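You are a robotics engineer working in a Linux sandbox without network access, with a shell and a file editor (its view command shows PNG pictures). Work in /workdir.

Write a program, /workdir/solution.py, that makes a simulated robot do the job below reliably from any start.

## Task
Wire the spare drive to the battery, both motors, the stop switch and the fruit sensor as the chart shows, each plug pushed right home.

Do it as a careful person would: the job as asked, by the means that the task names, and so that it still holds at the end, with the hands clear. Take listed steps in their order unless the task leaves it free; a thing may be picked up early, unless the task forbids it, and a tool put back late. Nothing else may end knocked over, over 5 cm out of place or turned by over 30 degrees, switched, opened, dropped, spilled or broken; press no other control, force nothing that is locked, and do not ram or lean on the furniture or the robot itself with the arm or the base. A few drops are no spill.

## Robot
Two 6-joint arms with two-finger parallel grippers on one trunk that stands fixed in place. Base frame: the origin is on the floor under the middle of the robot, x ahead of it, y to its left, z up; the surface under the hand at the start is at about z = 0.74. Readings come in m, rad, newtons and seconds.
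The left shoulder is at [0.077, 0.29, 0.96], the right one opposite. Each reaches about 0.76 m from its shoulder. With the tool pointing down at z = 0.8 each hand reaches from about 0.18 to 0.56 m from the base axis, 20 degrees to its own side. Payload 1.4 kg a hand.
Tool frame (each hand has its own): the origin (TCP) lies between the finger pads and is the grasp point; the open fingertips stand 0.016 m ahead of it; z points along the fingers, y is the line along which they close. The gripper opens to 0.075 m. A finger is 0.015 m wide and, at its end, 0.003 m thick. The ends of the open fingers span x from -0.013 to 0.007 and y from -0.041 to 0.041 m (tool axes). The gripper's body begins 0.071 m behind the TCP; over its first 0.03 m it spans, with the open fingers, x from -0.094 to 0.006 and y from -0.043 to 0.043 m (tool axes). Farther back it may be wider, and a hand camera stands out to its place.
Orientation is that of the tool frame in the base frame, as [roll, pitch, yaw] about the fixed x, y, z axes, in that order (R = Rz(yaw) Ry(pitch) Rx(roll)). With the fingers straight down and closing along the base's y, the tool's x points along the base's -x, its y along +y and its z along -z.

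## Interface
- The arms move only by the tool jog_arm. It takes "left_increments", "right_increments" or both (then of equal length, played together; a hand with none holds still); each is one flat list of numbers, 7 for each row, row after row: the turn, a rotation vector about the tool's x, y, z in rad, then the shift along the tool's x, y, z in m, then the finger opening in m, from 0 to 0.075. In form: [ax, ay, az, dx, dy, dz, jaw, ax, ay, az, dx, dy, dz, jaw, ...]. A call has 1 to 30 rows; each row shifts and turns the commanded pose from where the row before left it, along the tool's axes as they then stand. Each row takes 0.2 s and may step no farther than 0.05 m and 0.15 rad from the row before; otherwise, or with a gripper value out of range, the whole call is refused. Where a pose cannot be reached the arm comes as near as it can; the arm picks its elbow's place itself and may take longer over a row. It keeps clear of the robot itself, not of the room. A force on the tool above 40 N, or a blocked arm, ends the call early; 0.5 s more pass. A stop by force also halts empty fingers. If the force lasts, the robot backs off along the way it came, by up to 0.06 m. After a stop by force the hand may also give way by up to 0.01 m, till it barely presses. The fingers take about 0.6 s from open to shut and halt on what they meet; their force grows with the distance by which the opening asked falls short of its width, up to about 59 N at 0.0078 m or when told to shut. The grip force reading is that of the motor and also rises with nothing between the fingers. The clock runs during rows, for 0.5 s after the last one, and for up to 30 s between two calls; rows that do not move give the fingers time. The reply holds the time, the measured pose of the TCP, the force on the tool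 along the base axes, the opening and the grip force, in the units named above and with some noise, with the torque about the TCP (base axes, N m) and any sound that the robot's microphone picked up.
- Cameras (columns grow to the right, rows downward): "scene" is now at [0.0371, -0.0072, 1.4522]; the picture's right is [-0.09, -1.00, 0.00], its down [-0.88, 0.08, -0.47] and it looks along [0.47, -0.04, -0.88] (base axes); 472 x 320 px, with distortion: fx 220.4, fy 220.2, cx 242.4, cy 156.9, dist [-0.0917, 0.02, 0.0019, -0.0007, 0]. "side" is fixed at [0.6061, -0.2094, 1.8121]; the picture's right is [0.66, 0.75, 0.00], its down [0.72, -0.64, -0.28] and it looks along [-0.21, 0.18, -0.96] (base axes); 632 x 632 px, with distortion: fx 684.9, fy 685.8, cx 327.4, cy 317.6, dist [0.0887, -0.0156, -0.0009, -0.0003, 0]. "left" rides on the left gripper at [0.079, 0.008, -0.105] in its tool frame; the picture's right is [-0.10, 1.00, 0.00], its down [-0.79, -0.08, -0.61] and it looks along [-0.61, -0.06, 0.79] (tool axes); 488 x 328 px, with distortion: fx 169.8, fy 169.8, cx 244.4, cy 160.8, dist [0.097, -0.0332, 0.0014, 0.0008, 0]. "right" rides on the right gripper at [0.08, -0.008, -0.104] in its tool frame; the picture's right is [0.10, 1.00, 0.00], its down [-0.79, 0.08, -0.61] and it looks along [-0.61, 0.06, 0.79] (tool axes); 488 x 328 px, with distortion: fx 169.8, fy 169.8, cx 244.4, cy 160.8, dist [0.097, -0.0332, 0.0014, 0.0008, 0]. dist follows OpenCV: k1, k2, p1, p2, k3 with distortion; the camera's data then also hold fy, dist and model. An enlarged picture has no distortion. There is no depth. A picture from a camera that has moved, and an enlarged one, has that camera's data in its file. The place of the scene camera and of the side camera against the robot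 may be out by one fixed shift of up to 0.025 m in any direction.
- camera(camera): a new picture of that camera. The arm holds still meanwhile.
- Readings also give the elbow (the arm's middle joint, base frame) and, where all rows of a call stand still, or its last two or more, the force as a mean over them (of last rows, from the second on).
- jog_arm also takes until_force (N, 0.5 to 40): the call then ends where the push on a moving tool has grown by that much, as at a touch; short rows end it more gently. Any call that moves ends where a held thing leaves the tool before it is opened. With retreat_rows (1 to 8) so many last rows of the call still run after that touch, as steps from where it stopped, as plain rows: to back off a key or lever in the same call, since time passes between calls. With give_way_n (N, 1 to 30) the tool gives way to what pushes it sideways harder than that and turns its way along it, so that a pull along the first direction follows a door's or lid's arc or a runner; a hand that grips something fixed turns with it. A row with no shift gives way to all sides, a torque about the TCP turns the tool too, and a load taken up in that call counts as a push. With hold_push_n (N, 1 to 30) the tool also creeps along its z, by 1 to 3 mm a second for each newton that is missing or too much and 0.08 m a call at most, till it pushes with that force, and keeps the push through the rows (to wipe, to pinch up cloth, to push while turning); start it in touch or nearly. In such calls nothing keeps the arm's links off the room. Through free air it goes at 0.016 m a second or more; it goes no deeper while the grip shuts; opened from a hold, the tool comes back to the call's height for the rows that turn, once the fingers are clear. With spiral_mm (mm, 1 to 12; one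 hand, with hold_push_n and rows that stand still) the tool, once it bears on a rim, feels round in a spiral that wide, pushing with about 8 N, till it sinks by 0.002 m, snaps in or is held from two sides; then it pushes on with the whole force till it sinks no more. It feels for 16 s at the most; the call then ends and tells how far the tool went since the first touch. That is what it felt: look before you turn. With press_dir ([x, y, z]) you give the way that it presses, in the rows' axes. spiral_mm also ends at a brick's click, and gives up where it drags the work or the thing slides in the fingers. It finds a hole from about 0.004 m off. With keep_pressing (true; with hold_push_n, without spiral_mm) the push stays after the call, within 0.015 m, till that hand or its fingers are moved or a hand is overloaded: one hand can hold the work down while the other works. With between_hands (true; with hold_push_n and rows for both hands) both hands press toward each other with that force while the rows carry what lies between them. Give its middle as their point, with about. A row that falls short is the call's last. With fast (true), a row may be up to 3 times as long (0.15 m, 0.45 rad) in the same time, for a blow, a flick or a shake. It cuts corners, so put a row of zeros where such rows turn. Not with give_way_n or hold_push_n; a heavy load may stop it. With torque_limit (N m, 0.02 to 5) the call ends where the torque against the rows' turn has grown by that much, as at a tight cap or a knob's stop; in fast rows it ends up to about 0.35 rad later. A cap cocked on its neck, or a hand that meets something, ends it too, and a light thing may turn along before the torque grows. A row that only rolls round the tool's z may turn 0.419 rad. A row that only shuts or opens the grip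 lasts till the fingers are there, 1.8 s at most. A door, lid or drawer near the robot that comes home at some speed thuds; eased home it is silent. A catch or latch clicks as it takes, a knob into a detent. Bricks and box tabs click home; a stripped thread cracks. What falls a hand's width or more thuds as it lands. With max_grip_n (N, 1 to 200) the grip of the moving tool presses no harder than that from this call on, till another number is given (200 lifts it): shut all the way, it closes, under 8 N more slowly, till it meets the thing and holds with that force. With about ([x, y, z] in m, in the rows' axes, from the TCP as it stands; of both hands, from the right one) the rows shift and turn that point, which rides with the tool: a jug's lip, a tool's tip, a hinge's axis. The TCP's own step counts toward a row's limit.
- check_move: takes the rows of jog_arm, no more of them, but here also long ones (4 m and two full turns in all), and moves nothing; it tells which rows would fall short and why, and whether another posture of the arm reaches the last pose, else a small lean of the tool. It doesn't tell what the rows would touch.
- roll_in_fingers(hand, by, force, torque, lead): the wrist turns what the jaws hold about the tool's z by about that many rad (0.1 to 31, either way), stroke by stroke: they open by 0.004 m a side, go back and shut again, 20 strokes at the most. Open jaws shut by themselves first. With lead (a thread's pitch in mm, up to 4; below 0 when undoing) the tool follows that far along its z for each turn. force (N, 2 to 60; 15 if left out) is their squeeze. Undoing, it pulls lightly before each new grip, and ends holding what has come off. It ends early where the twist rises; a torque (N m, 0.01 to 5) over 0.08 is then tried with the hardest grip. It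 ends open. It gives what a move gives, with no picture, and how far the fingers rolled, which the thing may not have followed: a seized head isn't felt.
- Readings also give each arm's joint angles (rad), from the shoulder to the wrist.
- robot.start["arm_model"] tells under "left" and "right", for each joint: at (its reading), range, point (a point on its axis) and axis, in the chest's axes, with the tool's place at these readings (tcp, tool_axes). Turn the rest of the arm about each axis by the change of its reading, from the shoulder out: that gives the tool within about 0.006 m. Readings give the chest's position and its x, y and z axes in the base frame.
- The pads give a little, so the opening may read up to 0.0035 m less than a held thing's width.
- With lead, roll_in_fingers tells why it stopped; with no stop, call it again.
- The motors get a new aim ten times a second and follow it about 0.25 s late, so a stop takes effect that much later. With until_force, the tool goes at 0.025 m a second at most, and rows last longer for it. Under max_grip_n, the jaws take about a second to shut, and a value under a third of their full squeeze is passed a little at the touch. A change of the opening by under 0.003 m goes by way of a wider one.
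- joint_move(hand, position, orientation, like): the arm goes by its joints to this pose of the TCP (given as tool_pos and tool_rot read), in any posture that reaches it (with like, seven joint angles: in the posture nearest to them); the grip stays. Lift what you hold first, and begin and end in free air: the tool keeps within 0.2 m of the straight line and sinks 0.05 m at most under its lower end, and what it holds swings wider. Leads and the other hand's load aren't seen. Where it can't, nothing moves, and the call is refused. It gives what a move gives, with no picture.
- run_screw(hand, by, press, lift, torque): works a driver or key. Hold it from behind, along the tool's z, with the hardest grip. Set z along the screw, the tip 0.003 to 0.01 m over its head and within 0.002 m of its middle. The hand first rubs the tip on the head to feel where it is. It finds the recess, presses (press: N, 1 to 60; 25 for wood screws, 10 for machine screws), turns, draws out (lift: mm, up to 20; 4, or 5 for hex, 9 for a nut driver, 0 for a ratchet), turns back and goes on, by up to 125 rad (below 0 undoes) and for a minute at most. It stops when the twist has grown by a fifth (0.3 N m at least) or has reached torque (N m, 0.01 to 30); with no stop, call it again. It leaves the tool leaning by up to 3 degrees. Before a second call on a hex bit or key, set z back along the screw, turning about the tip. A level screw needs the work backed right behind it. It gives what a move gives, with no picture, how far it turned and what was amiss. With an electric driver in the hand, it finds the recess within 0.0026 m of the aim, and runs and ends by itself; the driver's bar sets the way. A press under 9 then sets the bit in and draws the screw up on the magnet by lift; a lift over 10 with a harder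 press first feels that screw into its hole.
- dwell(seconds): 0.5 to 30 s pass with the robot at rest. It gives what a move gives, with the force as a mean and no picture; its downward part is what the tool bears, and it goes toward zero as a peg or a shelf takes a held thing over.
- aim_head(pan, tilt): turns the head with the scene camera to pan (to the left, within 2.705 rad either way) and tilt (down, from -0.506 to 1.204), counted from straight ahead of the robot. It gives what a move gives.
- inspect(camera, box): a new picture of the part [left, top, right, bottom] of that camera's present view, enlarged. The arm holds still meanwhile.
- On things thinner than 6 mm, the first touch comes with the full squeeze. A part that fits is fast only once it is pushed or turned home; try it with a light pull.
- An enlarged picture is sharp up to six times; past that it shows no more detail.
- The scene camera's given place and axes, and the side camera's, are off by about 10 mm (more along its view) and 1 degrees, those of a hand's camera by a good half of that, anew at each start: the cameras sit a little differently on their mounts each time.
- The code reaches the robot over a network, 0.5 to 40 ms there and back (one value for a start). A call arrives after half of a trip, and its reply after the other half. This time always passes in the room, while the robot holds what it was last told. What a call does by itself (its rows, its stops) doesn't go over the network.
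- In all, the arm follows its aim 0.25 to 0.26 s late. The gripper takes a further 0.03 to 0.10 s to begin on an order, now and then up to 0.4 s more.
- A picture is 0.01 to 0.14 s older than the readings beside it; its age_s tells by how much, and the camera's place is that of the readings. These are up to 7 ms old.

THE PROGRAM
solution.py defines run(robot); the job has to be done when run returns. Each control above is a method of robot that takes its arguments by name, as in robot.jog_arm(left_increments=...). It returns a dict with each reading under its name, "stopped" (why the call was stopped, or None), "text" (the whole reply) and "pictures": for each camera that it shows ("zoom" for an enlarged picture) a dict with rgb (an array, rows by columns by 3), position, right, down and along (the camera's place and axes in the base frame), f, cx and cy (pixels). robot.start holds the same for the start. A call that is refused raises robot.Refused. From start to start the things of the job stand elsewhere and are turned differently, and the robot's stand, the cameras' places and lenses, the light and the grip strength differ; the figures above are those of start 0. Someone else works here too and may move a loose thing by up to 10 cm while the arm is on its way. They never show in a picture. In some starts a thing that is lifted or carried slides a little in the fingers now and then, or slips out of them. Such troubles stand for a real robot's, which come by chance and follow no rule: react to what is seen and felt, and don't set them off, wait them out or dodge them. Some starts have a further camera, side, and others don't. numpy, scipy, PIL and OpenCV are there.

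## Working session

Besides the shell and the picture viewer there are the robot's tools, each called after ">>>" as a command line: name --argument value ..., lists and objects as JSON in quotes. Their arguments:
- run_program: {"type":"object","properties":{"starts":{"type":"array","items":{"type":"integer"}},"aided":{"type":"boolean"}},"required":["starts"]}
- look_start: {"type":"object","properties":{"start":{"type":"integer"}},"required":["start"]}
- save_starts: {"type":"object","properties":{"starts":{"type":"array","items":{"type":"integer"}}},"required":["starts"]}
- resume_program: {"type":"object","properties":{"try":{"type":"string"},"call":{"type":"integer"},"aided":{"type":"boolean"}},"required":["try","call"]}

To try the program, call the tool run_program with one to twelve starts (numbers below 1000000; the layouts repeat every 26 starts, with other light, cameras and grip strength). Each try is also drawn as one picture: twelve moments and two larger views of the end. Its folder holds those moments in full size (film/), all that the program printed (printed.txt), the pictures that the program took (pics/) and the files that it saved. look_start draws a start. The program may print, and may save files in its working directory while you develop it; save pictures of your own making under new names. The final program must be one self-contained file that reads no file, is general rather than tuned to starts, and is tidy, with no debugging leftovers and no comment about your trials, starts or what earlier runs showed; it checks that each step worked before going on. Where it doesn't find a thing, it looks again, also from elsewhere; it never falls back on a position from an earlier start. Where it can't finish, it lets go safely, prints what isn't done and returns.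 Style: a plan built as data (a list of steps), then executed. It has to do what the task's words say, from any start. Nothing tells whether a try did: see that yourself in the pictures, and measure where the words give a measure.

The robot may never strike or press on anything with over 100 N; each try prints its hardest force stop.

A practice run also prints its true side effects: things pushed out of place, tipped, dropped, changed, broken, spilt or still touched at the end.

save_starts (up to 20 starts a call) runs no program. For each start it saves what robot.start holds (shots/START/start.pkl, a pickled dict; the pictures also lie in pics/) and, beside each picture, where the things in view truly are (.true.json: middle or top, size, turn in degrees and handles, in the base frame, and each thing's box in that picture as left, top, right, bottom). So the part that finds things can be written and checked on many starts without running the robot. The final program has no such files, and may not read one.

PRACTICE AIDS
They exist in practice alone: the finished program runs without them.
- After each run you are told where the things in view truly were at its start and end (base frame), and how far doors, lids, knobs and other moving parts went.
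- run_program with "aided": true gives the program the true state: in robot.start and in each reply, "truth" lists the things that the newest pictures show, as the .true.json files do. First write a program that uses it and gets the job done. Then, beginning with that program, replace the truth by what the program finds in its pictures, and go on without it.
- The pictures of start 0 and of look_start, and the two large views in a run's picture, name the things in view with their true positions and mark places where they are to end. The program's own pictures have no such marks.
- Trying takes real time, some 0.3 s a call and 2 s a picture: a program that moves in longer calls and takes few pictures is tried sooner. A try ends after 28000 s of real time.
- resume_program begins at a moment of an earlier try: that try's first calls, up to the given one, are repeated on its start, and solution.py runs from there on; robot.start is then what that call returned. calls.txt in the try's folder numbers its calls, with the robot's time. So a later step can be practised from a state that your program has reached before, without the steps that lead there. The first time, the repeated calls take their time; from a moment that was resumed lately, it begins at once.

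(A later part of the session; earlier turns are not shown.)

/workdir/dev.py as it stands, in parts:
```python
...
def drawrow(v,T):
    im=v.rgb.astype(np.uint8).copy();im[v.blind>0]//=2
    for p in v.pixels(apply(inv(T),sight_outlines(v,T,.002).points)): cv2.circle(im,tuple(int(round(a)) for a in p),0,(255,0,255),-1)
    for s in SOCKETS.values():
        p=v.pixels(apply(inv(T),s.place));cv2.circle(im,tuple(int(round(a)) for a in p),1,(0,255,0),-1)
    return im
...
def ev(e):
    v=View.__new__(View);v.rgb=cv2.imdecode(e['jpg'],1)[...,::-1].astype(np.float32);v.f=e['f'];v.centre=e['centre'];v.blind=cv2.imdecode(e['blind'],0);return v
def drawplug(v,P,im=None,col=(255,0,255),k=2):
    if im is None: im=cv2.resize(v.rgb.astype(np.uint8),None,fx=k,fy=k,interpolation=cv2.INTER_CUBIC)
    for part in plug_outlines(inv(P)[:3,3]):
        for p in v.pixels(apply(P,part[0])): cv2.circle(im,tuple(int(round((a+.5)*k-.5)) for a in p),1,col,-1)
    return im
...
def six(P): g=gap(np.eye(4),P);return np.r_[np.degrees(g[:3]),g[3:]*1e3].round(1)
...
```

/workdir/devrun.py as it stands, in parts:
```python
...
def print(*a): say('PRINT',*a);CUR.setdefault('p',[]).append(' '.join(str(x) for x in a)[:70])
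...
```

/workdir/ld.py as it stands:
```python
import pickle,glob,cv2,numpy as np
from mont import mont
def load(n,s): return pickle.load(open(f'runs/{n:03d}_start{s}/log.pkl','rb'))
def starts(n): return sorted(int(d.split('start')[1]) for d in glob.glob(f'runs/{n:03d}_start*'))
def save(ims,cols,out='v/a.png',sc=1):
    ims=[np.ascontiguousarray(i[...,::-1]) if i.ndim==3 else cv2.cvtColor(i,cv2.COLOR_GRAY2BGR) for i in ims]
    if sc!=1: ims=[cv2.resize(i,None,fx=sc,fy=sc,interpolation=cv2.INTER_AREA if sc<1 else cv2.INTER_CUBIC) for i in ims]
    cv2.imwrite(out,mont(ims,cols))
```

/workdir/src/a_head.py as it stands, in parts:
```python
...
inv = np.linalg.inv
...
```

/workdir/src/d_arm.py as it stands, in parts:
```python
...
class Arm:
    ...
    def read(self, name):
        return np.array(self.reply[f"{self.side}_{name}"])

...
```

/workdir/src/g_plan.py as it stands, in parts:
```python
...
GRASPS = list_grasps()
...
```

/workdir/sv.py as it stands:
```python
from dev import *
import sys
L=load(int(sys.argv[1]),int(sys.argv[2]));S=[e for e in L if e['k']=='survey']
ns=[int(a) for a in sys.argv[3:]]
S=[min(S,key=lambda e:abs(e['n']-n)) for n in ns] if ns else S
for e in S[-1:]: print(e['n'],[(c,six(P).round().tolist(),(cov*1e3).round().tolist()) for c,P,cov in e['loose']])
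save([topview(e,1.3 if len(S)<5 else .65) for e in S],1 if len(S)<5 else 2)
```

>>> run_program --starts '[0,1,2,3,4,5,6,7]'

```text
start 0: the program ran to its end; ended at 630 s after 517 calls; force stops 0; side effects: green lead a on the floor; green lead b on the floor; picture: runs/021_start0/film.png
truly, at the start (base frame, m): red lead middle [0.282, 0.125, 0.743]; red plug middle [0.293, 0.357, 0.748], turned 135.0 degrees; red plug middle [0.271, -0.108, 0.748], turned 51.0 degrees; blue lead middle [0.432, -0.202, 0.743]; blue plug middle [0.451, 0.03, 0.748], turned 39.0 degrees; blue plug middle [0.414, -0.434, 0.748], turned 119.0 degrees; yellow lead middle [0.285, -0.085, 0.743]; yellow plug middle [0.304, 0.147, 0.748], turned 105.0 degrees; yellow plug middle [0.266, -0.317, 0.748], turned 143.0 degrees; white lead middle [0.363, -0.215, 0.743]; white plug middle [0.366, 0.018, 0.748], turned 82.0 degrees; white plug middle [0.36, -0.448, 0.748], turned 51.0 degrees; green lead middle [0.422, 0.232, 0.743]; green plug middle [0.439, 0.465, 0.748], turned 60.0 degrees; green plug middle [0.404, 0.0, 0.748], turned 64.0 degrees
truly, at the end (base frame, m): red lead middle [0.358, 0.215, 0.759]; red plug middle [0.469, 0.32, 0.78], turned -171.0 degrees; red plug middle [0.469, 0.101, 0.78], turned -110.0 degrees; blue lead middle [0.349, 0.121, 0.759]; blue plug middle [0.469, 0.198, 0.781], turned 144.0 degrees; blue plug middle [0.469, 0.051, 0.78], turned 89.0 degrees; yellow lead middle [0.355, -0.1, 0.759]; yellow plug middle [0.469, -0.001, 0.78], turned 108.0 degrees; yellow plug middle [0.469, -0.199, 0.78], turned 60.0 degrees; white lead middle [0.362, -0.175, 0.759]; white plug middle [0.47, -0.05, 0.78], turned -153.0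 degrees; white plug middle [0.469, -0.295, 0.781], turned -13.0 degrees; green lead middle [0.178, -0.22, 0.003]; green plug middle [0.164, -0.444, 0.008], turned -59.0 degrees; green plug middle [0.277, -0.016, 0.008], turned 33.0 degrees
moves ywgRRRBBYYYWW cpu 32 calls 517 ['fingers did not shut on the green plug alone.', 'battery is not in sight.', 'left arm is held back.', 'Y port is not in sight.', 'Not done: no plug is home in the SENSOR port,']

start 1: the program ran to its end; ended at 1994 s after 1649 calls; force stops 1, the hardest at 40 N; side effects: none; picture: runs/021_start1/film.png
truly, at the start (base frame, m): red lead middle [0.313, 0.052, 0.743]; red plug middle [0.365, 0.278, 0.748], turned 89.0 degrees; red plug middle [0.261, -0.175, 0.748], turned 48.0 degrees; blue lead middle [0.363, -0.195, 0.743]; blue plug middle [0.374, 0.038, 0.748], turned 41.0 degrees; blue plug middle [0.352, -0.427, 0.748], turned 121.0 degrees; yellow lead middle [0.28, -0.224, 0.743]; yellow plug middle [0.289, 0.008, 0.748], turned 86.0 degrees; yellow plug middle [0.271, -0.457, 0.748], turned 110.0 degrees; white lead middle [0.372, -0.277, 0.743]; white plug middle [0.38, -0.044, 0.748], turned 80.0 degrees; white plug middle [0.363, -0.51, 0.748], turned 49.0 degrees; green lead middle [0.415, 0.084, 0.743]; green plug middle [0.418, 0.316, 0.748], turned 64.0 degrees; green plug middle [0.413, -0.149, 0.748], turned 68.0 degrees
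truly, at the end (base frame, m): red lead middle [0.381, 0.074, 0.757]; red plug middle [0.47, 0.22, 0.78], turned 25.0 degrees; red plug middle [0.469, 0.0, 0.78], turned 112.0 degrees; blue lead middle [0.38, -0.035, 0.756]; blue plug middle [0.469, 0.097, 0.78], turned -79.0 degrees; blue plug middle [0.469, -0.052, 0.78], turned 95.0 degrees; yellow lead middle [0.428, -0.158, 0.754]; yellow plug middle [0.469, -0.099, 0.781], turned 90.0 degrees; yellow plug middle [0.469, -0.297, 0.78], turned -90.0 degrees; white lead middle [0.384, -0.31, 0.757]; white plug middle [0.469, -0.151, 0.78], turned -60.0 degrees; white plug middle [0.469, -0.396, 0.78], turned 96.0 degrees; green lead middle [0.288, -0.422, 0.716]; green plug middle [0.203, -0.407, 0.547], turned 55.0 degrees; green plug middle [0.469, -0.484, 0.78], turned 81.0 degrees
moves ywgRRRRBBBBBYYyyyyYYWWWWWWWWGGGGGGGGGGbGGGG cpu 97 calls 1649 ['fruit sensor is not in sight.', 'fruit sensor is not in sight.', 'fruit sensor is not in sight.', 'fruit sensor is not in sight.', 'right arm is held back.', 'fruit sensor is not in sight.', 'Not done: no plug is home in the SENSOR port.']

start 2: the program ran to its end; ended at 693 s after 537 calls; force stops 1, the hardest at 40 N; side effects: white lead a on the floor; white lead b on the floor; yellow lead is still touched; picture: runs/021_start2/film.png
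truly, at the start (base frame, m): red lead middle [0.311, 0.096, 0.743]; red plug middle [0.347, 0.326, 0.748], turned 129.0 degrees; red plug middle [0.274, -0.134, 0.748], turned 45.0 degrees; blue lead middle [0.432, -0.252, 0.743]; blue plug middle [0.428, -0.019, 0.748], turned 44.0 degrees; blue plug middle [0.436, -0.484, 0.748], turned 125.0 degrees; yellow lead middle [0.3, -0.283, 0.743]; yellow plug middle [0.3, -0.05, 0.748], turned 110.0 degrees; yellow plug middle [0.301, -0.515, 0.748], turned 147.0 degrees; white lead middle [0.367, -0.308, 0.743]; white plug middle [0.37, -0.075, 0.748], turned 81.0 degrees; white plug middle [0.363, -0.541, 0.748], turned 50.0 degrees; green lead middle [0.426, 0.071, 0.743]; green plug middle [0.449, 0.303, 0.748], turned 59.0 degrees; green plug middle [0.403, -0.16, 0.748], turned 63.0 degrees; wiring chart middle [0.728, -0.176, 0.873], turned -91.0 degrees
truly, at the end (base frame, m): red lead middle [0.358, 0.113, 0.758]; red plug middle [0.469, 0.22, 0.78], turned 59.0 degrees; red plug middle [0.469, 0.001, 0.78], turned 135.0 degrees; blue lead middle [0.351, 0.034, 0.762]; blue plug middle [0.469, 0.098, 0.78], turned -161.0 degrees; blue plug middle [0.47, -0.05, 0.78], turned -75.0 degrees; yellow lead middle [0.165, 0.522, 0.806]; yellow plug middle [0.146, 0.51, 0.993], turned -44.0 degrees; yellow plug middle [0.162, 0.519, 0.577], turned 23.0 degrees; white lead middle [0.191, -0.387, 0.007]; white plug middle [0.195, -0.607, 0.008], turned 170.0 degrees; white plug middle [0.06, -0.244, 0.008], turned 87.0 degrees; green lead middle [0.369, -0.343, 0.759]; green plug middle [0.47, -0.2, 0.78], turned -127.0 degrees; green plug middle [0.469, -0.484, 0.78], turned 78.0 degrees
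moves ywgRRRRRRBBBBGG cpu 34 calls 537 ['fingers did not shut on the red plug alone.', 'fingers did not shut on the red plug alone.', 'Trying again: stopped in row 4 (left hand): t', 'Trying again: stopped in row 4 (left hand): t', 'X motor is not in sight.', 'X port is not in sight.', 'Not done: no plug is home in the Y port, STOP']

start 3: the program ran to its end; ended at 1721 s after 1348 calls; force stops 1, the hardest at 40 N; side effects: none; picture: runs/021_start3/film.png
truly, at the start (base frame, m): red lead middle [0.402, 0.097, 0.743]; red plug middle [0.459, 0.323, 0.748], turned 145.0 degrees; red plug middle [0.339, -0.127, 0.748], turned 97.0 degrees; blue lead middle [0.451, -0.298, 0.743]; blue plug middle [0.452, -0.066, 0.748], turned 43.0 degrees; blue plug middle [0.451, -0.531, 0.748], turned 124.0 degrees; yellow lead middle [0.316, -0.228, 0.743]; yellow plug middle [0.326, 0.005, 0.748], turned 106.0 degrees; yellow plug middle [0.307, -0.46, 0.748], turned 142.0 degrees; white lead middle [0.415, -0.232, 0.743]; white plug middle [0.424, 0.001, 0.748], turned 94.0 degrees; white plug middle [0.407, -0.465, 0.748], turned 87.0 degrees; green lead middle [0.401, 0.033, 0.744]; green plug middle [0.393, 0.266, 0.748], turned 41.0 degrees; green plug middle [0.402, -0.2, 0.748], turned 120.0 degrees; wiring chart middle [0.697, -0.206, 0.873], turned -94.0 degrees
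truly, at the end (base frame, m): red lead middle [0.358, 0.107, 0.757]; red plug middle [0.469, 0.22, 0.78], turned 111.0 degrees; red plug middle [0.469, 0.0, 0.779], turned 114.0 degrees; blue lead middle [0.355, 0.045, 0.758]; blue plug middle [0.469, 0.099, 0.78], turned -91.0 degrees; blue plug middle [0.469, -0.051, 0.78], turned -79.0 degrees; yellow lead middle [0.354, -0.203, 0.758]; yellow plug middle [0.469, -0.1, 0.78], turned 56.0 degrees; yellow plug middle [0.469, -0.298, 0.78], turned 123.0 degrees; white lead middle [0.37, -0.254, 0.763]; white plug middle [0.469, -0.152, 0.78], turned 95.0 degrees; white plug middle [0.469, -0.394, 0.78], turned -118.0 degrees; green lead middle [0.393, -0.315, 0.754]; green plug middle [0.381, -0.11, 0.748], turned -106.0 degrees; green plug middle [0.469, -0.484, 0.78], turned 52.0 degrees
moves ywgRRBBBBYYYYYYYYYYWWWWWWWWWWGGWWWWWWW cpu 79 calls 1348 ['STOP port is not in sight.', 'STOP port is not in sight.', 'STOP port is not in sight.', 'STOP port is not in sight.', 'STOP port is not in sight.', 'STOP port is not in sight.', 'Not done: no plug is home in the SENSOR port.']

start 4: the program ran to its end; ended at 1399 s after 1200 calls; force stops 7, the hardest at 44 N; side effects: none; picture: runs/021_start4/film.png
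truly, at the start (base frame, m): red lead middle [0.358, -0.034, 0.743]; red plug middle [0.398, 0.195, 0.748], turned 128.0 degrees; red plug middle [0.317, -0.263, 0.748], turned 44.0 degrees; blue lead middle [0.43, -0.154, 0.743]; blue plug middle [0.424, 0.078, 0.748], turned 45.0 degrees; blue plug middle [0.436, -0.387, 0.748], turned 125.0 degrees; yellow lead middle [0.348, -0.334, 0.743]; yellow plug middle [0.369, -0.102, 0.748], turned 104.0 degrees; yellow plug middle [0.326, -0.565, 0.748], turned 142.0 degrees; white lead middle [0.5, -0.27, 0.743]; white plug middle [0.497, -0.037, 0.748], turned 83.0 degrees; white plug middle [0.502, -0.502, 0.748], turned 52.0 degrees; green lead middle [0.511, 0.122, 0.743]; green plug middle [0.511, 0.355, 0.748], turned 64.0 degrees; green plug middle [0.51, -0.111, 0.748], turned 68.0 degrees
truly, at the end (base frame, m): red lead middle [0.408, 0.111, 0.761]; red plug middle [0.52, 0.22, 0.78], turned 69.0 degrees; red plug middle [0.518, 0.0, 0.78], turned -102.0 degrees; blue lead middle [0.427, -0.033, 0.757]; blue plug middle [0.518, 0.099, 0.78], turned 115.0 degrees; blue plug middle [0.513, -0.04, 0.755], turned 124.0 degrees; yellow lead middle [0.405, -0.209, 0.761]; yellow plug middle [0.518, -0.101, 0.781], turned -115.0 degrees; yellow plug middle [0.519, -0.298, 0.78], turned 84.0 degrees; white lead middle [0.412, -0.275, 0.758]; white plug middle [0.519, -0.15, 0.78], turned 97.0 degrees; white plug middle [0.519, -0.395, 0.78], turned 81.0 degrees; green lead middle [0.443, -0.096, 0.759]; green plug middle [0.519, -0.2, 0.781], turned 90.0 degrees; green plug middle [0.525, -0.13, 0.749], turned -82.0 degrees
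moves wRRRRBwBgYYyYwwWWWWWgGGbbbbbbbbb cpu 73 calls 1200 ['Trying again: stopped in row 4 (right hand): ', 'Trying again: stopped in row 4 (right hand): ', 'Trying again: stopped in row 3 (right hand): ', 'Trying again: stopped in row 3 (right hand): ', 'Trying again: stopped in row 4 (right hand): ', 'Trying again: stopped in row 4 (right hand): ', 'Not done: no plug is home in the X port, frui']

start 5: the program ran to its end; ended at 1131 s after 892 calls; force stops 0; side effects: blue lead a on the floor; blue lead b on the floor; picture: runs/021_start5/film.png
truly, at the start (base frame, m): red lead middle [0.348, 0.158, 0.743]; red plug middle [0.363, 0.39, 0.748], turned 134.0 degrees; red plug middle [0.332, -0.074, 0.748], turned 50.0 degrees; blue lead middle [0.496, -0.166, 0.743]; blue plug middle [0.485, 0.066, 0.748], turned 46.0 degrees; blue plug middle [0.507, -0.399, 0.748], turned 127.0 degrees; yellow lead middle [0.354, -0.166, 0.743]; yellow plug middle [0.369, 0.067, 0.748], turned 106.0 degrees; yellow plug middle [0.34, -0.398, 0.748], turned 144.0 degrees; white lead middle [0.429, -0.198, 0.743]; white plug middle [0.428, 0.035, 0.748], turned 82.0 degrees; white plug middle [0.428, -0.43, 0.748], turned 51.0 degrees; green lead middle [0.515, 0.208, 0.743]; green plug middle [0.534, 0.438, 0.748], turned 49.0 degrees; green plug middle [0.509, -0.025, 0.748], turned 62.0 degrees
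truly, at the end (base frame, m): red lead middle [0.409, 0.214, 0.76]; red plug middle [0.519, 0.32, 0.78], turned -161.0 degrees; red plug middle [0.519, 0.1, 0.78], turned -62.0 degrees; blue lead middle [0.203, 0.357, 0.008]; blue plug middle [0.177, 0.57, 0.008], turned -33.0 degrees; blue plug middle [0.347, 0.197, 0.008], turned -108.0 degrees; yellow lead middle [0.405, -0.097, 0.758]; yellow plug middle [0.52, 0.0, 0.78], turned -76.0 degrees; yellow plug middle [0.519, -0.199, 0.78], turned 112.0 degrees; white lead middle [0.413, -0.173, 0.757]; white plug middle [0.519, -0.05, 0.78], turned -138.0 degrees; white plug middle [0.519, -0.295, 0.78], turned -45.0 degrees; green lead middle [0.418, -0.244, 0.761]; green plug middle [0.519, -0.102, 0.78], turned -97.0 degrees; green plug middle [0.519, -0.385, 0.78], turned -13.0 degrees
moves ywRRRBBggYYYYYYWWWWWGGGGG cpu 54 calls 892 ['STOP port is not in sight.', 'STOP port is not in sight.', 'stop switch is not in sight.', 'fruit sensor is not in sight.', 'SENSOR port is not in sight.', 'SENSOR port is not in sight.', 'Not done: no plug is home in the X motor, X p']

start 6: the program ran to its end; ended at 1791 s after 1466 calls; force stops 0; side effects: yellow lead a on the floor; yellow lead b on the floor; white lead a on the floor; white lead b on the floor; green lead a on the floor; green lead b on the floor; picture: runs/021_start6/film.png
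truly, at the start (base frame, m): red lead middle [0.487, 0.014, 0.744]; red plug middle [0.473, 0.246, 0.748], turned -126.0 degrees; red plug middle [0.499, -0.216, 0.748], turned -91.0 degrees; blue lead middle [0.48, -0.214, 0.744]; blue plug middle [0.452, 0.015, 0.75], turned 8.0 degrees; blue plug middle [0.477, -0.447, 0.748], turned 164.0 degrees; yellow lead middle [0.367, -0.191, 0.743]; yellow plug middle [0.36, 0.041, 0.748], turned 111.0 degrees; yellow plug middle [0.374, -0.424, 0.748], turned 149.0 degrees; white lead middle [0.422, -0.274, 0.743]; white plug middle [0.415, -0.041, 0.748], turned 84.0 degrees; white plug middle [0.428, -0.507, 0.748], turned 53.0 degrees; green lead middle [0.49, 0.131, 0.743]; green plug middle [0.512, 0.359, 0.748], turned -104.0 degrees; green plug middle [0.456, -0.097, 0.748], turned 86.0 degrees
truly, at the end (base frame, m): red lead middle [0.425, 0.173, 0.757]; red plug middle [0.519, 0.269, 0.78], turned -68.0 degrees; red plug middle [0.519, 0.051, 0.78], turned -145.0 degrees; blue lead middle [0.333, 0.101, 0.714]; blue plug middle [0.258, 0.066, 0.547], turned 88.0 degrees; blue plug middle [0.52, 0.148, 0.78], turned -29.0 degrees; yellow lead middle [0.23, -0.608, 0.003]; yellow plug middle [0.247, -0.837, 0.008], turned -94.0 degrees; yellow plug middle [0.139, -0.402, 0.008], turned 96.0 degrees; white lead middle [0.348, -0.439, 0.006]; white plug middle [0.172, -0.403, 0.011], turned 76.0 degrees; white plug middle [0.303, -0.454, 0.008], turned 76.0 degrees; green lead middle [0.365, -0.224, 0.005]; green plug middle [0.217, -0.253, 0.011], turned 50.0 degrees; green plug middle [0.293, -0.138, 0.008], turned 135.0 degrees
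moves ywgRRRRBBBBBBWWWWGGGGGGGGGGGGGGGGGG cpu 79 calls 1466 ['SENSOR port is not in sight.', 'SENSOR port is not in sight.', 'SENSOR port is not in sight.', 'SENSOR port is not in sight.', 'SENSOR port is not in sight.', 'SENSOR port is not in sight.', 'Not done: no plug is home in the X port, Y po']

start 7: the program ran to its end; ended at 1049 s after 873 calls; force stops 0; side effects: green lead a on the floor; green lead b on the floor; picture: runs/021_start7/film.png
truly, at the start (base frame, m): red lead middle [0.341, 0.178, 0.743]; red plug middle [0.361, 0.41, 0.748], turned 78.0 degrees; red plug middle [0.334, -0.055, 0.748], turned 101.0 degrees; blue lead middle [0.499, -0.144, 0.743]; blue plug middle [0.486, 0.088, 0.748], turned 46.0 degrees; blue plug middle [0.512, -0.376, 0.748], turned 127.0 degrees; yellow lead middle [0.362, -0.082, 0.743]; yellow plug middle [0.363, 0.151, 0.748], turned 90.0 degrees; yellow plug middle [0.365, -0.315, 0.748], turned 106.0 degrees; white lead middle [0.403, -0.154, 0.743]; white plug middle [0.435, 0.076, 0.748], turned 72.0 degrees; white plug middle [0.382, -0.386, 0.748], turned 79.0 degrees; green lead middle [0.427, 0.141, 0.743]; green plug middle [0.467, 0.37, 0.748], turned -59.0 degrees; green plug middle [0.39, -0.087, 0.748], turned -121.0 degrees
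truly, at the end (base frame, m): red lead middle [0.408, 0.266, 0.759]; red plug middle [0.519, 0.37, 0.78], turned -160.0 degrees; red plug middle [0.519, 0.151, 0.78], turned -79.0 degrees; blue lead middle [0.399, 0.173, 0.759]; blue plug middle [0.519, 0.248, 0.78], turned 117.0 degrees; blue plug middle [0.519, 0.101, 0.78], turned 89.0 degrees; yellow lead middle [0.326, 0.048, 0.709]; yellow plug middle [0.519, 0.051, 0.78], turned -79.0 degrees; yellow plug middle [0.252, 0.044, 0.525], turned 176.0 degrees; white lead middle [0.408, -0.149, 0.751]; white plug middle [0.514, 0.001, 0.748], turned -44.0 degrees; white plug middle [0.519, -0.245, 0.78], turned 11.0 degrees; green lead middle [0.237, -0.428, 0.003]; green plug middle [0.142, -0.64, 0.008], turned -118.0 degrees; green plug middle [0.323, -0.214, 0.008], turned 85.0 degrees
moves ywgRRBBBBBYYYYYYYYYYWY cpu 48 calls 873 ['Y port is not in sight.', 'Y port is not in sight.', 'Y port is not in sight.', 'Y port is not in sight.', 'Y port is not in sight.', 'Y port is not in sight.', 'Not done: no plug is home in the STOP port, S']
```

```bash
cd /workdir && cat > lg.sh <<'EOF'
#!/bin/bash
grep -v "  pin\|  push\|relaxed\|weak find\|   plug \|gripped\|heard: snap" runs/$(printf %03d $1)_start$2/log.txt | sed 's/Trying again: //;s/(the readings are.*//;s/  */ /g' | cut -c1-150 | sed -n "${3:-1,100}p"
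EOF
chmod +x lg.sh && ./lg.sh 21 0 && python sv.py 21 0
```

```text
0 cal left 9 [-0.5 -0.6 0.1 1.1 -1.1 -1.7 0.4 0.5 0.2] [1.8 3.8 5. ] [ 0.0011 0.0082 -0.0172 -0.0027]
1 cal right 9 [ 0.4 -1.5 1.1 3.4 -0. 1.8 -0.1 0.2 -0.3] [-0.1 7.1 7. ] [ 0.0015 -0.0072 -0.0171 0.0009]
2 survey t=92 cpu=12 [] 10 
3 MOVE call 89 draw right yellow [ -7 -7 -98 -218 -318 8] cov [20] grasp 1.0 -> Y port [ -90 -190 -500]
8 survey t=120 cpu=13 [] 10 
9 MOVE call 107 draw right white [ -4 -3 -92 -124 -449 8] cov [] grasp 0.0 -> STOP port [ -90 -120 -520]
15 survey t=153 cpu=14 [] 10 
16 MOVE call 130 draw right green [ 8 -9 -94 -80 0 8] cov [16 18 20 22] grasp 2.2 -> SENSOR port [ -90 -150 -460]
20 PRINT the fingers did not shut on the green plug alone.
21 survey t=176 cpu=15 [] 9 MISSING
22 MOVE call 148 insert left red [ -1 -9 88 -191 358 8] cov [] grasp 0.0 -> battery [ 75 -150 360]
28 PRINT the battery is not in sight.
31 survey t=212 cpu=17 [] {'battery'} 9 MISSING
32 MOVE call 174 insert left red [ -9 2 72 -148 362 8] cov [] grasp 0.0 -> battery [ 90 -160 400]
48 survey t=256 cpu=19 [-0.9] 8 MISSING
49 MOVE call 212 insert left red [ 3 -4 -95 -214 -48 8] cov [18 20 22] grasp 0.8 -> POWER port [ -90 -150 0]
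67 survey t=308 cpu=20 [0.5, -0.5] 7 MISSING
68 MOVE call 255 insert left blue [ -9 -10 86 -34 30 8] cov [16 18 20 22] grasp 2.7 -> X motor [ 60 -80 40]
83 TEXT heard: thud
84 TEXT stopped in row 18 (right hand): the held thing left the tool; the commanded pose is now the measured one
85 TEXT heard: thud, thud
88 survey t=358 cpu=22 [0.6, -0.3, -0.5] 5 MISSING
89 MOVE call 297 insert left blue [ 4 -10 -74 -109 -189 8] cov [16 18] grasp 0.8 -> X port [ -90 -150 -180]
104 PRINT the left arm is held back.
108 survey t=403 cpu=24 [0.5, -0.0, 0.6, -0.4] 4 MISSING
109 MOVE call 334 insert right yellow [ 4 1 90 -185 -36 8] cov [] grasp 0.0 -> Y port [ 90 -180 -80]
115 PRINT the Y port is not in sight.
121 survey t=444 cpu=25 [0.6, -0.1, 0.6, -0.4] {'Y port'} 4 MISSING
122 MOVE call 361 insert right yellow [ -1 4 54 -176 -76 8] cov [18 20] grasp 0.0 -> Y port [ 90 -180 -120]
141 survey t=491 cpu=27 [0.7, 0.0, 0.6, -0.3, -0.4] 3 MISSING
142 MOVE call 400 insert right yellow [ -5 -5 -98 -224 -365 8] cov [20 22] grasp 0.0 -> Y motor [ -90 -190 -340]
162 survey t=541 cpu=29 [0.6, -0.0, 0.6, 0.6, -0.2, -0.4] 2 MISSING
163 MOVE call 442 insert right white [ -4 -3 76 -122 -56 8] cov [] grasp 0.0 -> STOP port [ 90 -80 -60]
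186 survey t=590 cpu=30 [0.7, -0.7, 0.0, 0.6, 0.6, -0.1, -0.4] 1 MISSING
187 MOVE call 482 insert right white [ -2 -2 -82 -125 -443 8] cov [] grasp 0.0 -> stop switch [ -90 -90 -420]
214 survey t=630 cpu=32 [0.6, -0.6, -0.0, 0.6, 0.6, -0.1, -0.4, -0.6] 0 MISSING
215 PRINT Not done: no plug is home in the SENSOR port, fruit sensor.
215 []
```

View /workdir/v/a.png

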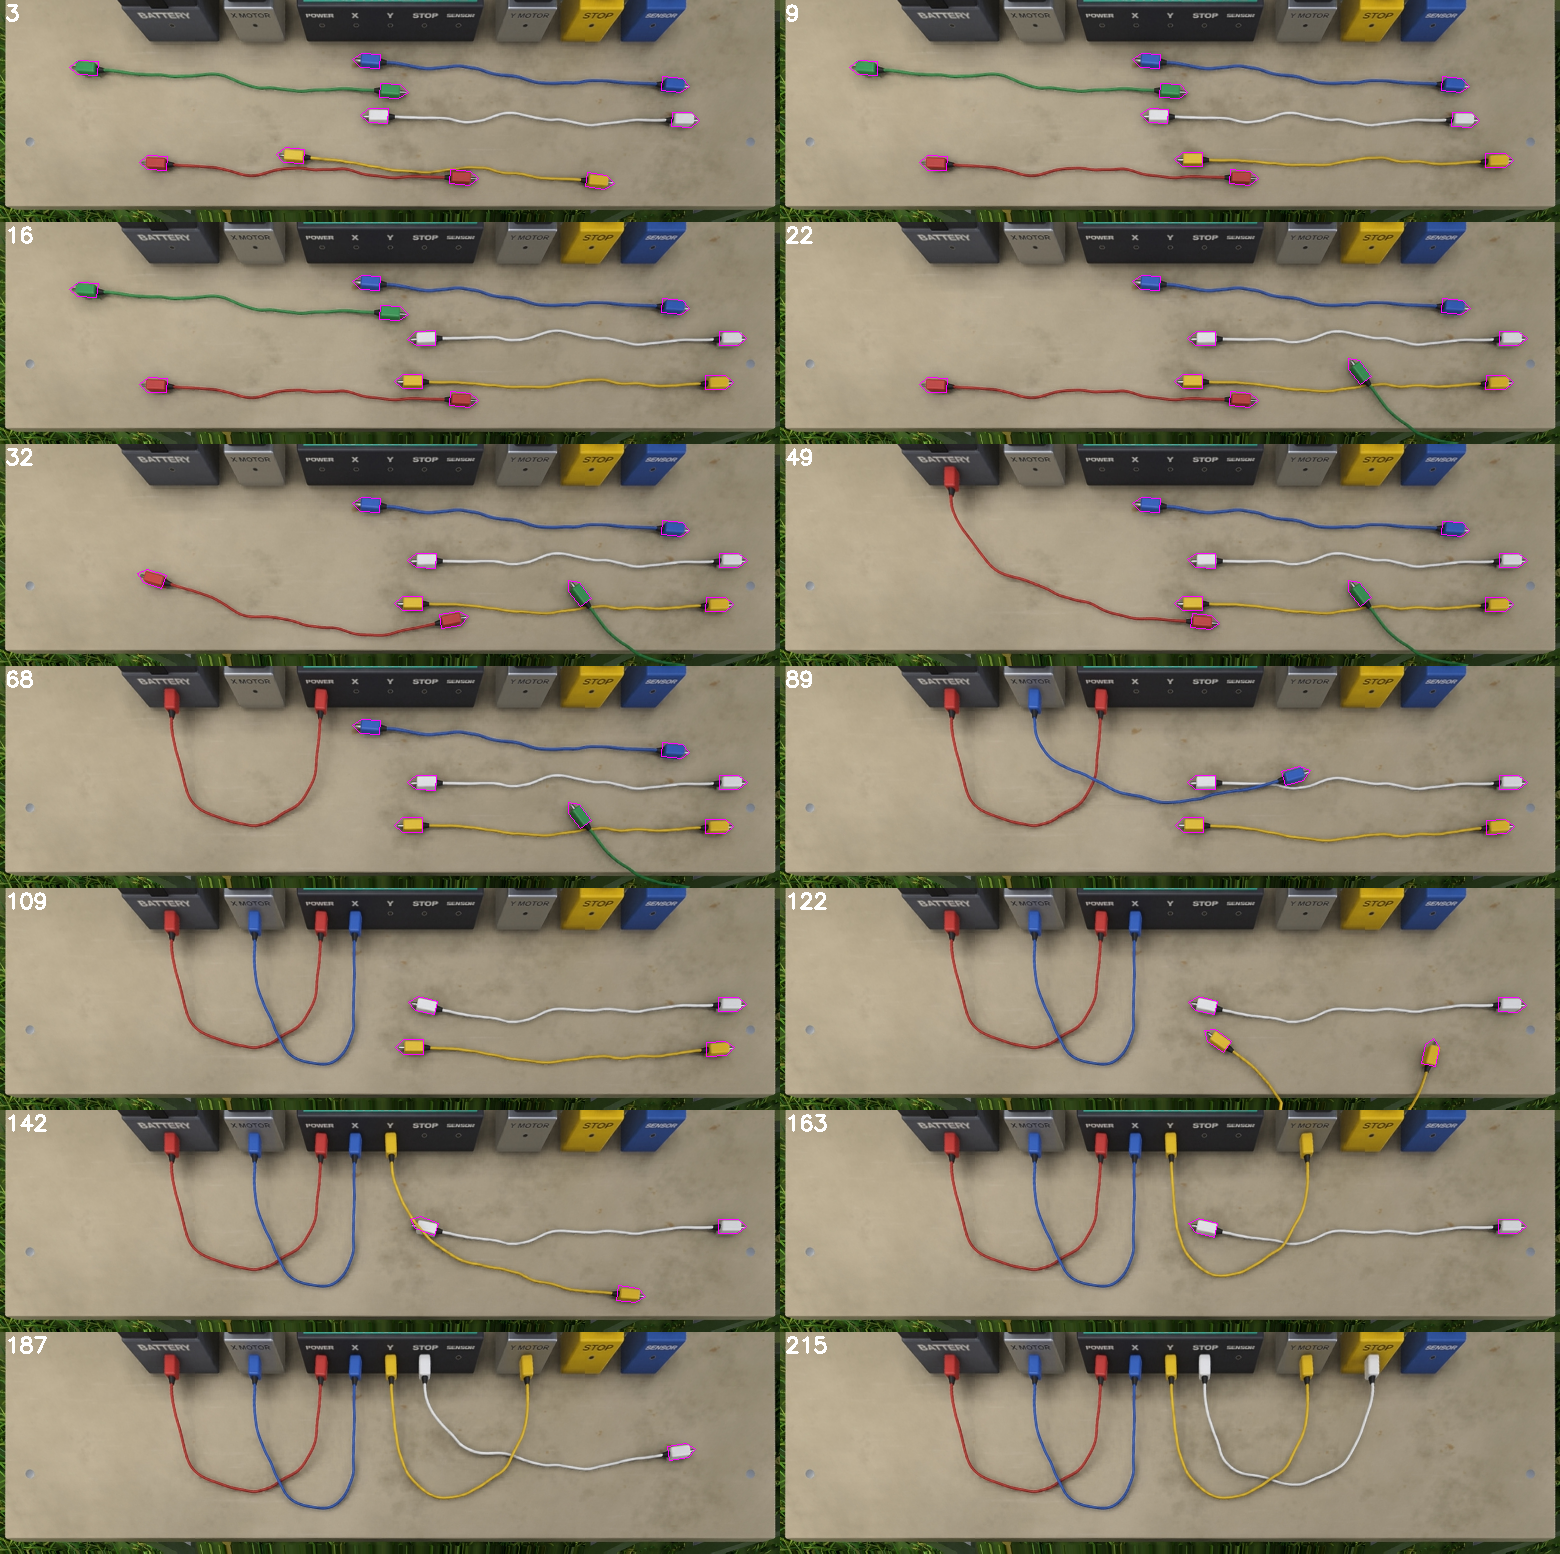

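```bash
cd /workdir && sed -n '17,21p;24,29p;35,47p;91,106p' runs/021_start0/log.txt | cut -c1-260; for s in 0 1 2 3 4 5 6 7; do grep PRINT runs/021_start$s/log.txt | cut -d' ' -f3- | sed 's/Trying again: //;s/in row [0-9]*//;s/(the read.*//' | cut -c1-70; done | sed 's/the .* is not in sight/X not in sight/;s/red\|blue\|yellow\|white\|green/C/' | sort | uniq -c | sort -rn | grep -v "Not done"
cat > t20.py <<'EOF'
from dev import *
ims=[]
for s,k in ((0,0),(0,1),(3,0),(3,8),(6,-1),(7,-2)):
    L=load(21,s);txt=open(f'runs/021_start{s}/log.txt').read().split('\n')
    ns=[int(l.split()[0]) for l in txt if 'not in sight' in l];n=ns[k]
    e=[e for e in L if e['k']=='row' and e['n']<=n][-2]
    print(s,n,txt[n][-30:],e['sockets'],six(inv(e['guess'])@e['found']))
    ims.append(drawrow(ev(e['views'][1]),e['found']))
save(ims,3,sc=.7)
EOF
python t20.py
```

```text
16 MOVE call 130 draw right green [  8  -9 -94 -80   0   8] cov [16 18 20 22] grasp 2.2 -> SENSOR port [ -90 -150 -460]
17    plug [  1.   -2.1 -95.  -76.9  -3.6   8.5] tool z 80.3
18    plug [  0.   -0.7 -94.5 -78.3  -2.   10.4] tool z 55.1
19    plug [  0.   -0.1 -94.4 -79.   -1.1   9.9] tool z 38.8
20 PRINT Trying again: the fingers did not shut on the green plug alone.
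23    plug [   1.5   -1.2   87.3 -192.1  361.7    7.8] tool z 86.5
24    plug [   1.5   -0.2   87.4 -191.9  361.     8.8] tool z 51.5
25    plug [   0.7   -0.7   87.3 -192.1  360.5    9.2] tool z 38.2
26    gripped 0.015 [-191.9  350.9   21.7]
27    pin held [-0.8 -0.3  0.9  0.1 -0.2 -1.7]
28 PRINT Trying again: the battery is not in sight.
34    plug [   1.2   -0.3   74.4 -148.2  363.1    8.6] tool z 50.1
35    plug [   0.6   -0.5   74.3 -148.5  363.3    8.8] tool z 36.9
36    gripped 0.015 [-149.6  354.6   22.5]
37    pin held [-1.1 -1.1  1.1  1.  -0.2 -1.5]
38    pin face [-25.3   2.5  -0.1] -> [-25.5   3.4   0.6] 4
39    pin held [-1.2 -0.3  1.5  1.  -0.3 -1.4]
40    pin [-6.7  0.  -0.9] -> [-6.2  0.3  0. ] F [-2.3  1.3  1.2] 3
41    pin creep [[-16.3, 1.8, 2.0], [-11.9, -1.2, 0.0], [-6.6, 0.2, -0.4], [-5.2, 0.2, -0.9], [-0.3, 0.4, 0.8], [1.7, 0.3, 0.4]]
42    pin [1.7 0.3 0.4] -> [1.8 0.6 0.4] F [-3.1  0.1  0.9] 2
43    push [ 3.  -0.7 -0.4] 
44    pin [4.9 0.3 0.7] -> [4.  0.4 0.3] F [-8.   2.1  2.2] 2
45    push [11  0  0] 14
46    TEXT heard: snap
90    plug [  -1.6    0.4  -73.5 -107.6 -193.6    8.3] tool z 80.2
91    plug [  -1.2    0.4  -73.3 -108.8 -192.4    8.9] tool z 53.2
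92    plug [  -0.6    0.1  -73.4 -108.9 -192.5    9.2] tool z 37.8
93    gripped 0.0149 [-111.9 -184.6   23.7]
94    pin held [-0.8  0.3  1.4  1.  -0.   0.4]
95    pin face [-24.2   1.3  -0.1] -> [-25.    0.7  -0.6] 5
96    pin held [-0.8  0.1  1.2  1.  -0.1  0.5]
97    pin [-6.8 -1.2  0.5] -> [-6.5 -0.6  1.1] F [-2.7  2.3  0.1] 4
98    pin creep [[-17.4, -1.8, 2.1], [-11.3, 0.6, 0.1], [-6.9, -1.2, 0.5], [-3.4, -0.0, -0.3], [-0.9, -0.4, -0.2], [1.4, 0.6, -0.1]]
99    pin [ 1.4  0.6 -0.1] -> [1.2 0.7 0.1] F [-3.8  3.3  1.4] 4
100    push [ 3.  -0.8 -0.1] 
101    pin [3.8 0.5 0.9] -> [3.3 0.6 0. ] F [-6.1  3.4  1.8] 4
102    push [11  0  0] 14
103    TEXT heard: snap
104 PRINT Trying again: the left arm is held back.
105     weak find 75 red 0.46 0.98 True
    103 X not in sight.
      9 the fingers did not shut on the C plug alone.
      7 stopped  (right hand): the force on the tool passed its limit at 40 N 
      5 the C plug is not where it was seen.
      4 the right arm is held back.
      3 the left arm is held back.
      1 the C plug does not enter the SENSOR port.
      1 stopped  (right hand): the held thing left the tool; the commanded pos
      1 stopped  (right hand): the force on the tool passed its limit at 44 N 
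      1 stopped  (right hand): the arm was blocked; the commanded pose is now 
      1 stopped  (left hand): the held thing left the tool; the commanded pose
      1 stopped  (left hand): the force on the tool passed its limit at 40 N 
0 28 : the battery is not in sight. {'X motor', 'X port', 'POWER port'} [-0.3  0.2 -0.1  0.2 -0.2 -0.6]
0 115 n: the Y port is not in sight. {'SENSOR port', 'Y motor', 'STOP port'} [ 0.4  0.1 -0.1  0.6 -0.8 -0.8]
3 69 : the X motor is not in sight. {'X port', 'STOP port', 'Y port'} [ 0.1 -0.   0.  -0.6 -0.2  0.5]
3 295 the STOP port is not in sight. {'SENSOR port', 'stop switch'} [-0.   0.1  0.1  0.3 -0.7 -0.1]
6 646 e SENSOR port is not in sight. {'STOP port', 'stop switch', 'fruit sensor', 'Y motor', 'Y port', 'X port'} [-0.4 -0.  -0.1  0.4 -1.5 -0.4]
7 307 n: the Y port is not in sight. {'STOP port', 'SENSOR port', 'Y motor', 'stop switch'} [-0.   0.  -0.1 -0.1 -0.9 -0.5]
```

View /workdir/v/a.png

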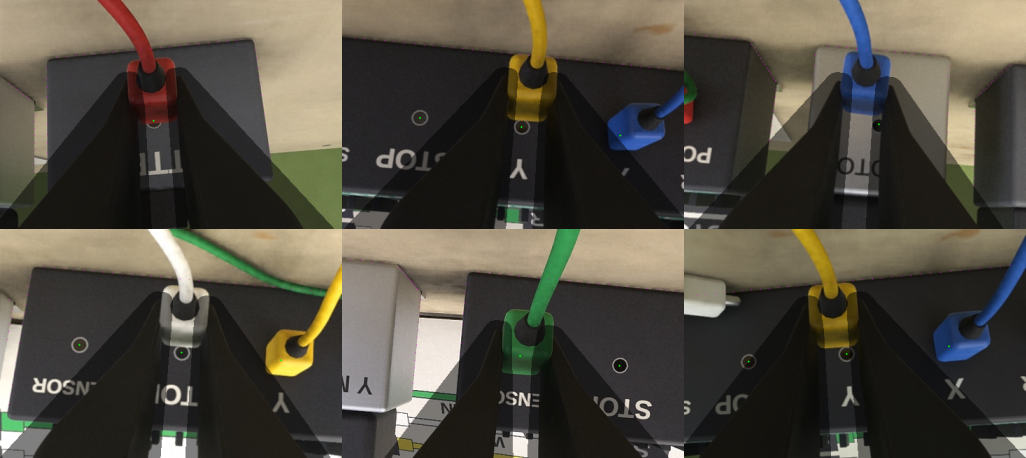

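```bash
cd /workdir && sed -n '143,149p;324,334p' runs/021_start0/calls.txt | cut -c1-200; ls runs/021_start0 runs/021_start0/film; ls runs/021_start0/pics | wc -l; for s in 1 2 3 4 5 6 7; do echo "== $s"; grep -B3 "held back\|alone\|not where\|passed its\|blocked\|left the tool" runs/021_start$s/log.txt | grep -v "TEXT stopped\|^--" | sed 's/Trying again: //;s/(the read.*//;s/  */ /g' | cut -c1-110 | grep -v "weak" | awk '/PRINT/{print p" || "$0} {p=$0}' | cut -c1-190; done
```

```text
143 170.1 s jog_arm
144 176.4 s jog_arm
145 176.4 s inspect
146 176.4 s inspect
147 176.4 s inspect
148 176.4 s inspect
149 183.3 s jog_arm
324 390.3 s jog_arm
325 392.2 s jog_arm
326 393.6 s jog_arm
327 394.7 s jog_arm
328 395.8 s jog_arm
329 397.1 s jog_arm
330 402.9 s jog_arm
331 402.9 s inspect
332 402.9 s inspect
333 402.9 s inspect
334 402.9 s inspect
runs/021_start0:
calls.txt
film
film.png
log.pkl
log.txt
pics
printed.txt
solution.py

runs/021_start0/film:
00_0s.png
01_30s.png
02_58s.png
03_84s.png
04_120s.png
05_153s.png
06_212s.png
07_264s.png
08_332s.png
09_412s.png
10_510s.png
11_630s.png
448
== 1
198 MOVE call 512 insert left yellow [ 11 -5 -152 -73 88 8] cov [22 24] grasp 4.7 -> Y port [ 45 -100 40] || 200 PRINT the yellow plug is not where it was seen.
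209 MOVE call 525 lay_down left yellow [ 10 -5 -153 -73 88 8] cov [22 24] grasp 2.0 -> None [ 45 -100 40] || 211 PRINT the yellow plug is not where it was seen.
220 MOVE call 538 lay_down left yellow [ 10 -4 -153 -73 88 8] cov [22 24] grasp 2.8 -> None [ 45 -100 40] || 222 PRINT the yellow plug is not where it was seen.
231 MOVE call 551 lay_down left yellow [ 9 -4 -152 -73 88 8] cov [22 24] grasp 3.2 -> None [ 45 -100 40] || 233 PRINT the yellow plug is not where it was seen.
696 pin held [ 0.3 2.6 -2. -2.8 1.8 -3.5] || 697 PRINT the fruit sensor is not in sight.
831 NO ENTRY || 832 PRINT the right arm is held back.
== 2
42 plug [ -2.1 0.9 -99.6 -214.1 -38.9 11.5] tool z 44.4 || 43 PRINT the fingers did not shut on the red plug alone.
51 plug [ -2.3 1. -87.9 -194.7 -49.1 11.4] tool z 45.8 || 52 PRINT the fingers did not shut on the red plug alone.
63 gripped 0.0154 [-171.7 -53.2 23.9] || 65 PRINT stopped in row 4 (left hand): the held thing left the tool; the commanded pose is now the measured on
76 pin held [ 0.5 -1. 0. 0.8 0. -0.9] || 78 PRINT stopped in row 4 (left hand): the force on the tool passed its limit at 40 N 
== 3
217 plug [ 0.5 0.3 52. -165.2 9.3 10.5] tool z 40.2 || 219 PRINT stopped in row 3 (right hand): the force on the tool passed its limit at 40 N 
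231 gripped 0.0151 [-164.6 10. 27.3] || 232 PRINT the right arm is held back.
473 plug [ -1. -0.4 -127.2 -154.3 -235.2 10.4] tool z 39.6 || 474 PRINT the fingers did not shut on the green plug alone.
== 4
6 plug [ -0.8 0.2 -89.7 -29.4 -413. 10.6] tool z 39.8 || 7 PRINT the fingers did not shut on the white plug alone.
200 plug [ 3.5 4.4 -88.8 -21.1 -14.5 5.5] tool z 37.1 || 201 PRINT the fingers did not shut on the green plug alone.
350 plug [ -0.6 0.2 -60.8 -21.8 -424.1 8.6] tool z 39.3 || 352 PRINT stopped in row 3 (right hand): the force on the tool passed its limit at 40 N 
379 push [ 7. -0.2 4.2]  || 381 PRINT stopped in row 5 (right hand): the arm was blocked; the commanded pose is now the measured one.
527 TEXT heard: pop || 528 PRINT the right arm is held back.
542 plug [ -5.4 -31.7 2.7 -26.7 47.1 29.8] tool z 81.7 || 543 PRINT the right arm is held back.
557 plug [-12.1 -37.3 -0.6 -16.9 48.8 30.7] tool z 67.3 || 559 PRINT stopped in row 4 (right hand): the force on the tool passed its limit at 40 N 
573 plug [-12. -37.2 -0.5 -16.9 48.8 30.7] tool z 67.6 || 575 PRINT stopped in row 4 (right hand): the force on the tool passed its limit at 40 N 
589 plug [-12.1 -37.1 -0.6 -17. 48.9 30.7] tool z 66.1 || 591 PRINT stopped in row 3 (right hand): the force on the tool passed its limit at 40 N 
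606 plug [ -5.5 -28.2 3.6 -25.2 47.4 29.8] tool z 55.9 || 608 PRINT stopped in row 3 (right hand): the force on the tool passed its limit at 44 N 
622 plug [-12.1 -37.2 -0.5 -17.2 49. 30.6] tool z 64.8 || 624 PRINT stopped in row 4 (right hand): the force on the tool passed its limit at 40 N 
640 plug [ -5.5 -28.3 3.7 -25. 47.7 30.5] tool z 57.1 || 642 PRINT stopped in row 4 (right hand): the force on the tool passed its limit at 40 N 
== 5
64 plug [ 0.2 0.3 93. -48.1 67. 9.8] tool z 37.9 || 65 PRINT the fingers did not shut on the blue plug alone.
71 MOVE call 267 insert left blue [ 6 3 -47 -257 260 8] cov [-30 -28 -26 -24 16] grasp 0.8 -> X port [ 90 -190 || 73 PRINT the blue plug is not where it was seen.
== 6
== 7
19 plug [ 0.4 -0.1 -94.8 -143.8 -139.3 8.9] tool z 39.9 || 20 PRINT the fingers did not shut on the green plug alone.
107 TEXT heard: thud, thud, thud || 109 PRINT stopped in row 3 (right hand): the held thing left the tool; the commanded pose is now the measured 
137 plug [ 0.6 0.5 72. -125.9 -43.7 9.5] tool z 42.4 || 138 PRINT the fingers did not shut on the yellow plug alone.
180 NO ENTRY || 181 PRINT the left arm is held back.
225 NO ENTRY || 226 PRINT the left arm is held back.
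```

```bash
cd /workdir && cat > t21.py <<'EOF'
import re,sys,glob,collections
R=collections.defaultdict(list)
for d in sorted(glob.glob('runs/%03d_start*'%int(sys.argv[1]))):
    g=None
    for l in open(d+'/log.txt'):
        if 'MOVE' in l: g=re.search(r'grasp (\S+)',l)[1];cov=re.search(r'cov (\[.*?\])',l)[1];x=l.split('[')[1].split(']')[0].split()[3]
        elif 'gripped' in l: R[g].append(l.split()[2][3:])
        elif 'alone' in l: R[g].append('FAIL(s%s x%s)'%(d.split('start')[1],x))
for g in sorted(R): print(g,dict(collections.Counter(R[g])))
EOF
python t21.py 21; python - <<'EOF'
import os;os.chdir('/workdir')
exec(open('dev.py').read())
print([(round(g.cost,2),g.inserts,round(g.opening*1e3)) for g in GRASPS[:60:2]])
L=load(21,0);e=[e for e in L if e['k']=='plug' and 17<=e['n']<=20];ims=[drawplug(ev(x),x['found'],k=1) for x in e[-2:]]
L=load(21,2);e=[e for e in L if e['k']=='plug' and 41<=e['n']<=43];ims+=[drawplug(ev(x),x['found'],k=1) for x in e[-1:]]
L=load(21,1);e=[e for e in L if e['k']=='plug' and 199<=e['n']<=200];ims+=[drawplug(ev(x),x['guess'],k=1) for x in e[-1:]]
L=load(21,4);e=[e for e in L if e['k']=='plug' and 5<=e['n']<=7];ims+=[drawplug(ev(x),x['found'],k=1) for x in e[-1:]]
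L=load(21,5);e=[e for e in L if e['k']=='plug' and 63<=e['n']<=65];ims+=[drawplug(ev(x),x['found'],k=1) for x in e[-1:]]
save(ims,3,sc=.7)
EOF
```

```text
0.0 {'15': 61, '202': 1, '208': 1, '154': 5, '147': 1, '16': 1, '151': 23, '149': 8, '199': 1, '206': 1, '211': 1, '152': 24, '198': 1, '148': 12, '153': 2}
0.8 {'15': 7, '149': 5, '147': 1, '151': 7, '152': 6, '148': 1}
1.0 {'15': 1}
1.2 {'151': 2, '147': 1, '15': 1}
1.5 {'147': 1, '149': 1, '151': 2, '152': 2, '148': 3}
1.9 {'151': 1, '154': 1, 'FAIL(s4 x-31)': 1, '15': 1}
2.2 {'FAIL(s0 x-80)': 1, '154': 1, 'FAIL(s3 x-153)': 1, 'FAIL(s5 x-49)': 1, '15': 1, 'FAIL(s7 x-145)': 1}
2.7 {'147': 2, '151': 1, '15': 1}
2.8 {'15': 1}
3.1 {'FAIL(s4 x-24)': 1}
3.2 {'149': 1}
3.5 {'15': 2, '151': 1}
4.7 {'147': 1, 'FAIL(s2 x-210)': 1, 'FAIL(s2 x-192)': 1, 'FAIL(s7 x-127)': 1}
[(0.0, np.True_, 28), (0.75, np.True_, 28), (1.2, False, 28), (1.2, np.True_, 25), (1.5, np.True_, 36), (1.75, np.False_, 28), (1.95, np.True_, 28), (1.95, False, 28), (1.95, np.True_, 28), (2.2, False, 28), (2.2, np.False_, 25), (2.25, np.True_, 49), (2.4, False, 25), (2.4, np.True_, 25), (2.5, np.False_, 36), (2.7, np.True_, 36), (2.7, False, 36), (2.7, np.True_, 36), (2.75, np.False_, 28), (2.95, np.False_, 28), (2.95, False, 28), (2.95, np.False_, 28), (3.15, False, 28), (3.15, np.True_, 28), (3.15, False, 28), (3.15, np.True_, 28), (3.2, np.False_, 25), (3.25, np.False_, 49), (3.4, np.False_, 25), (3.4, False, 25)]
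```

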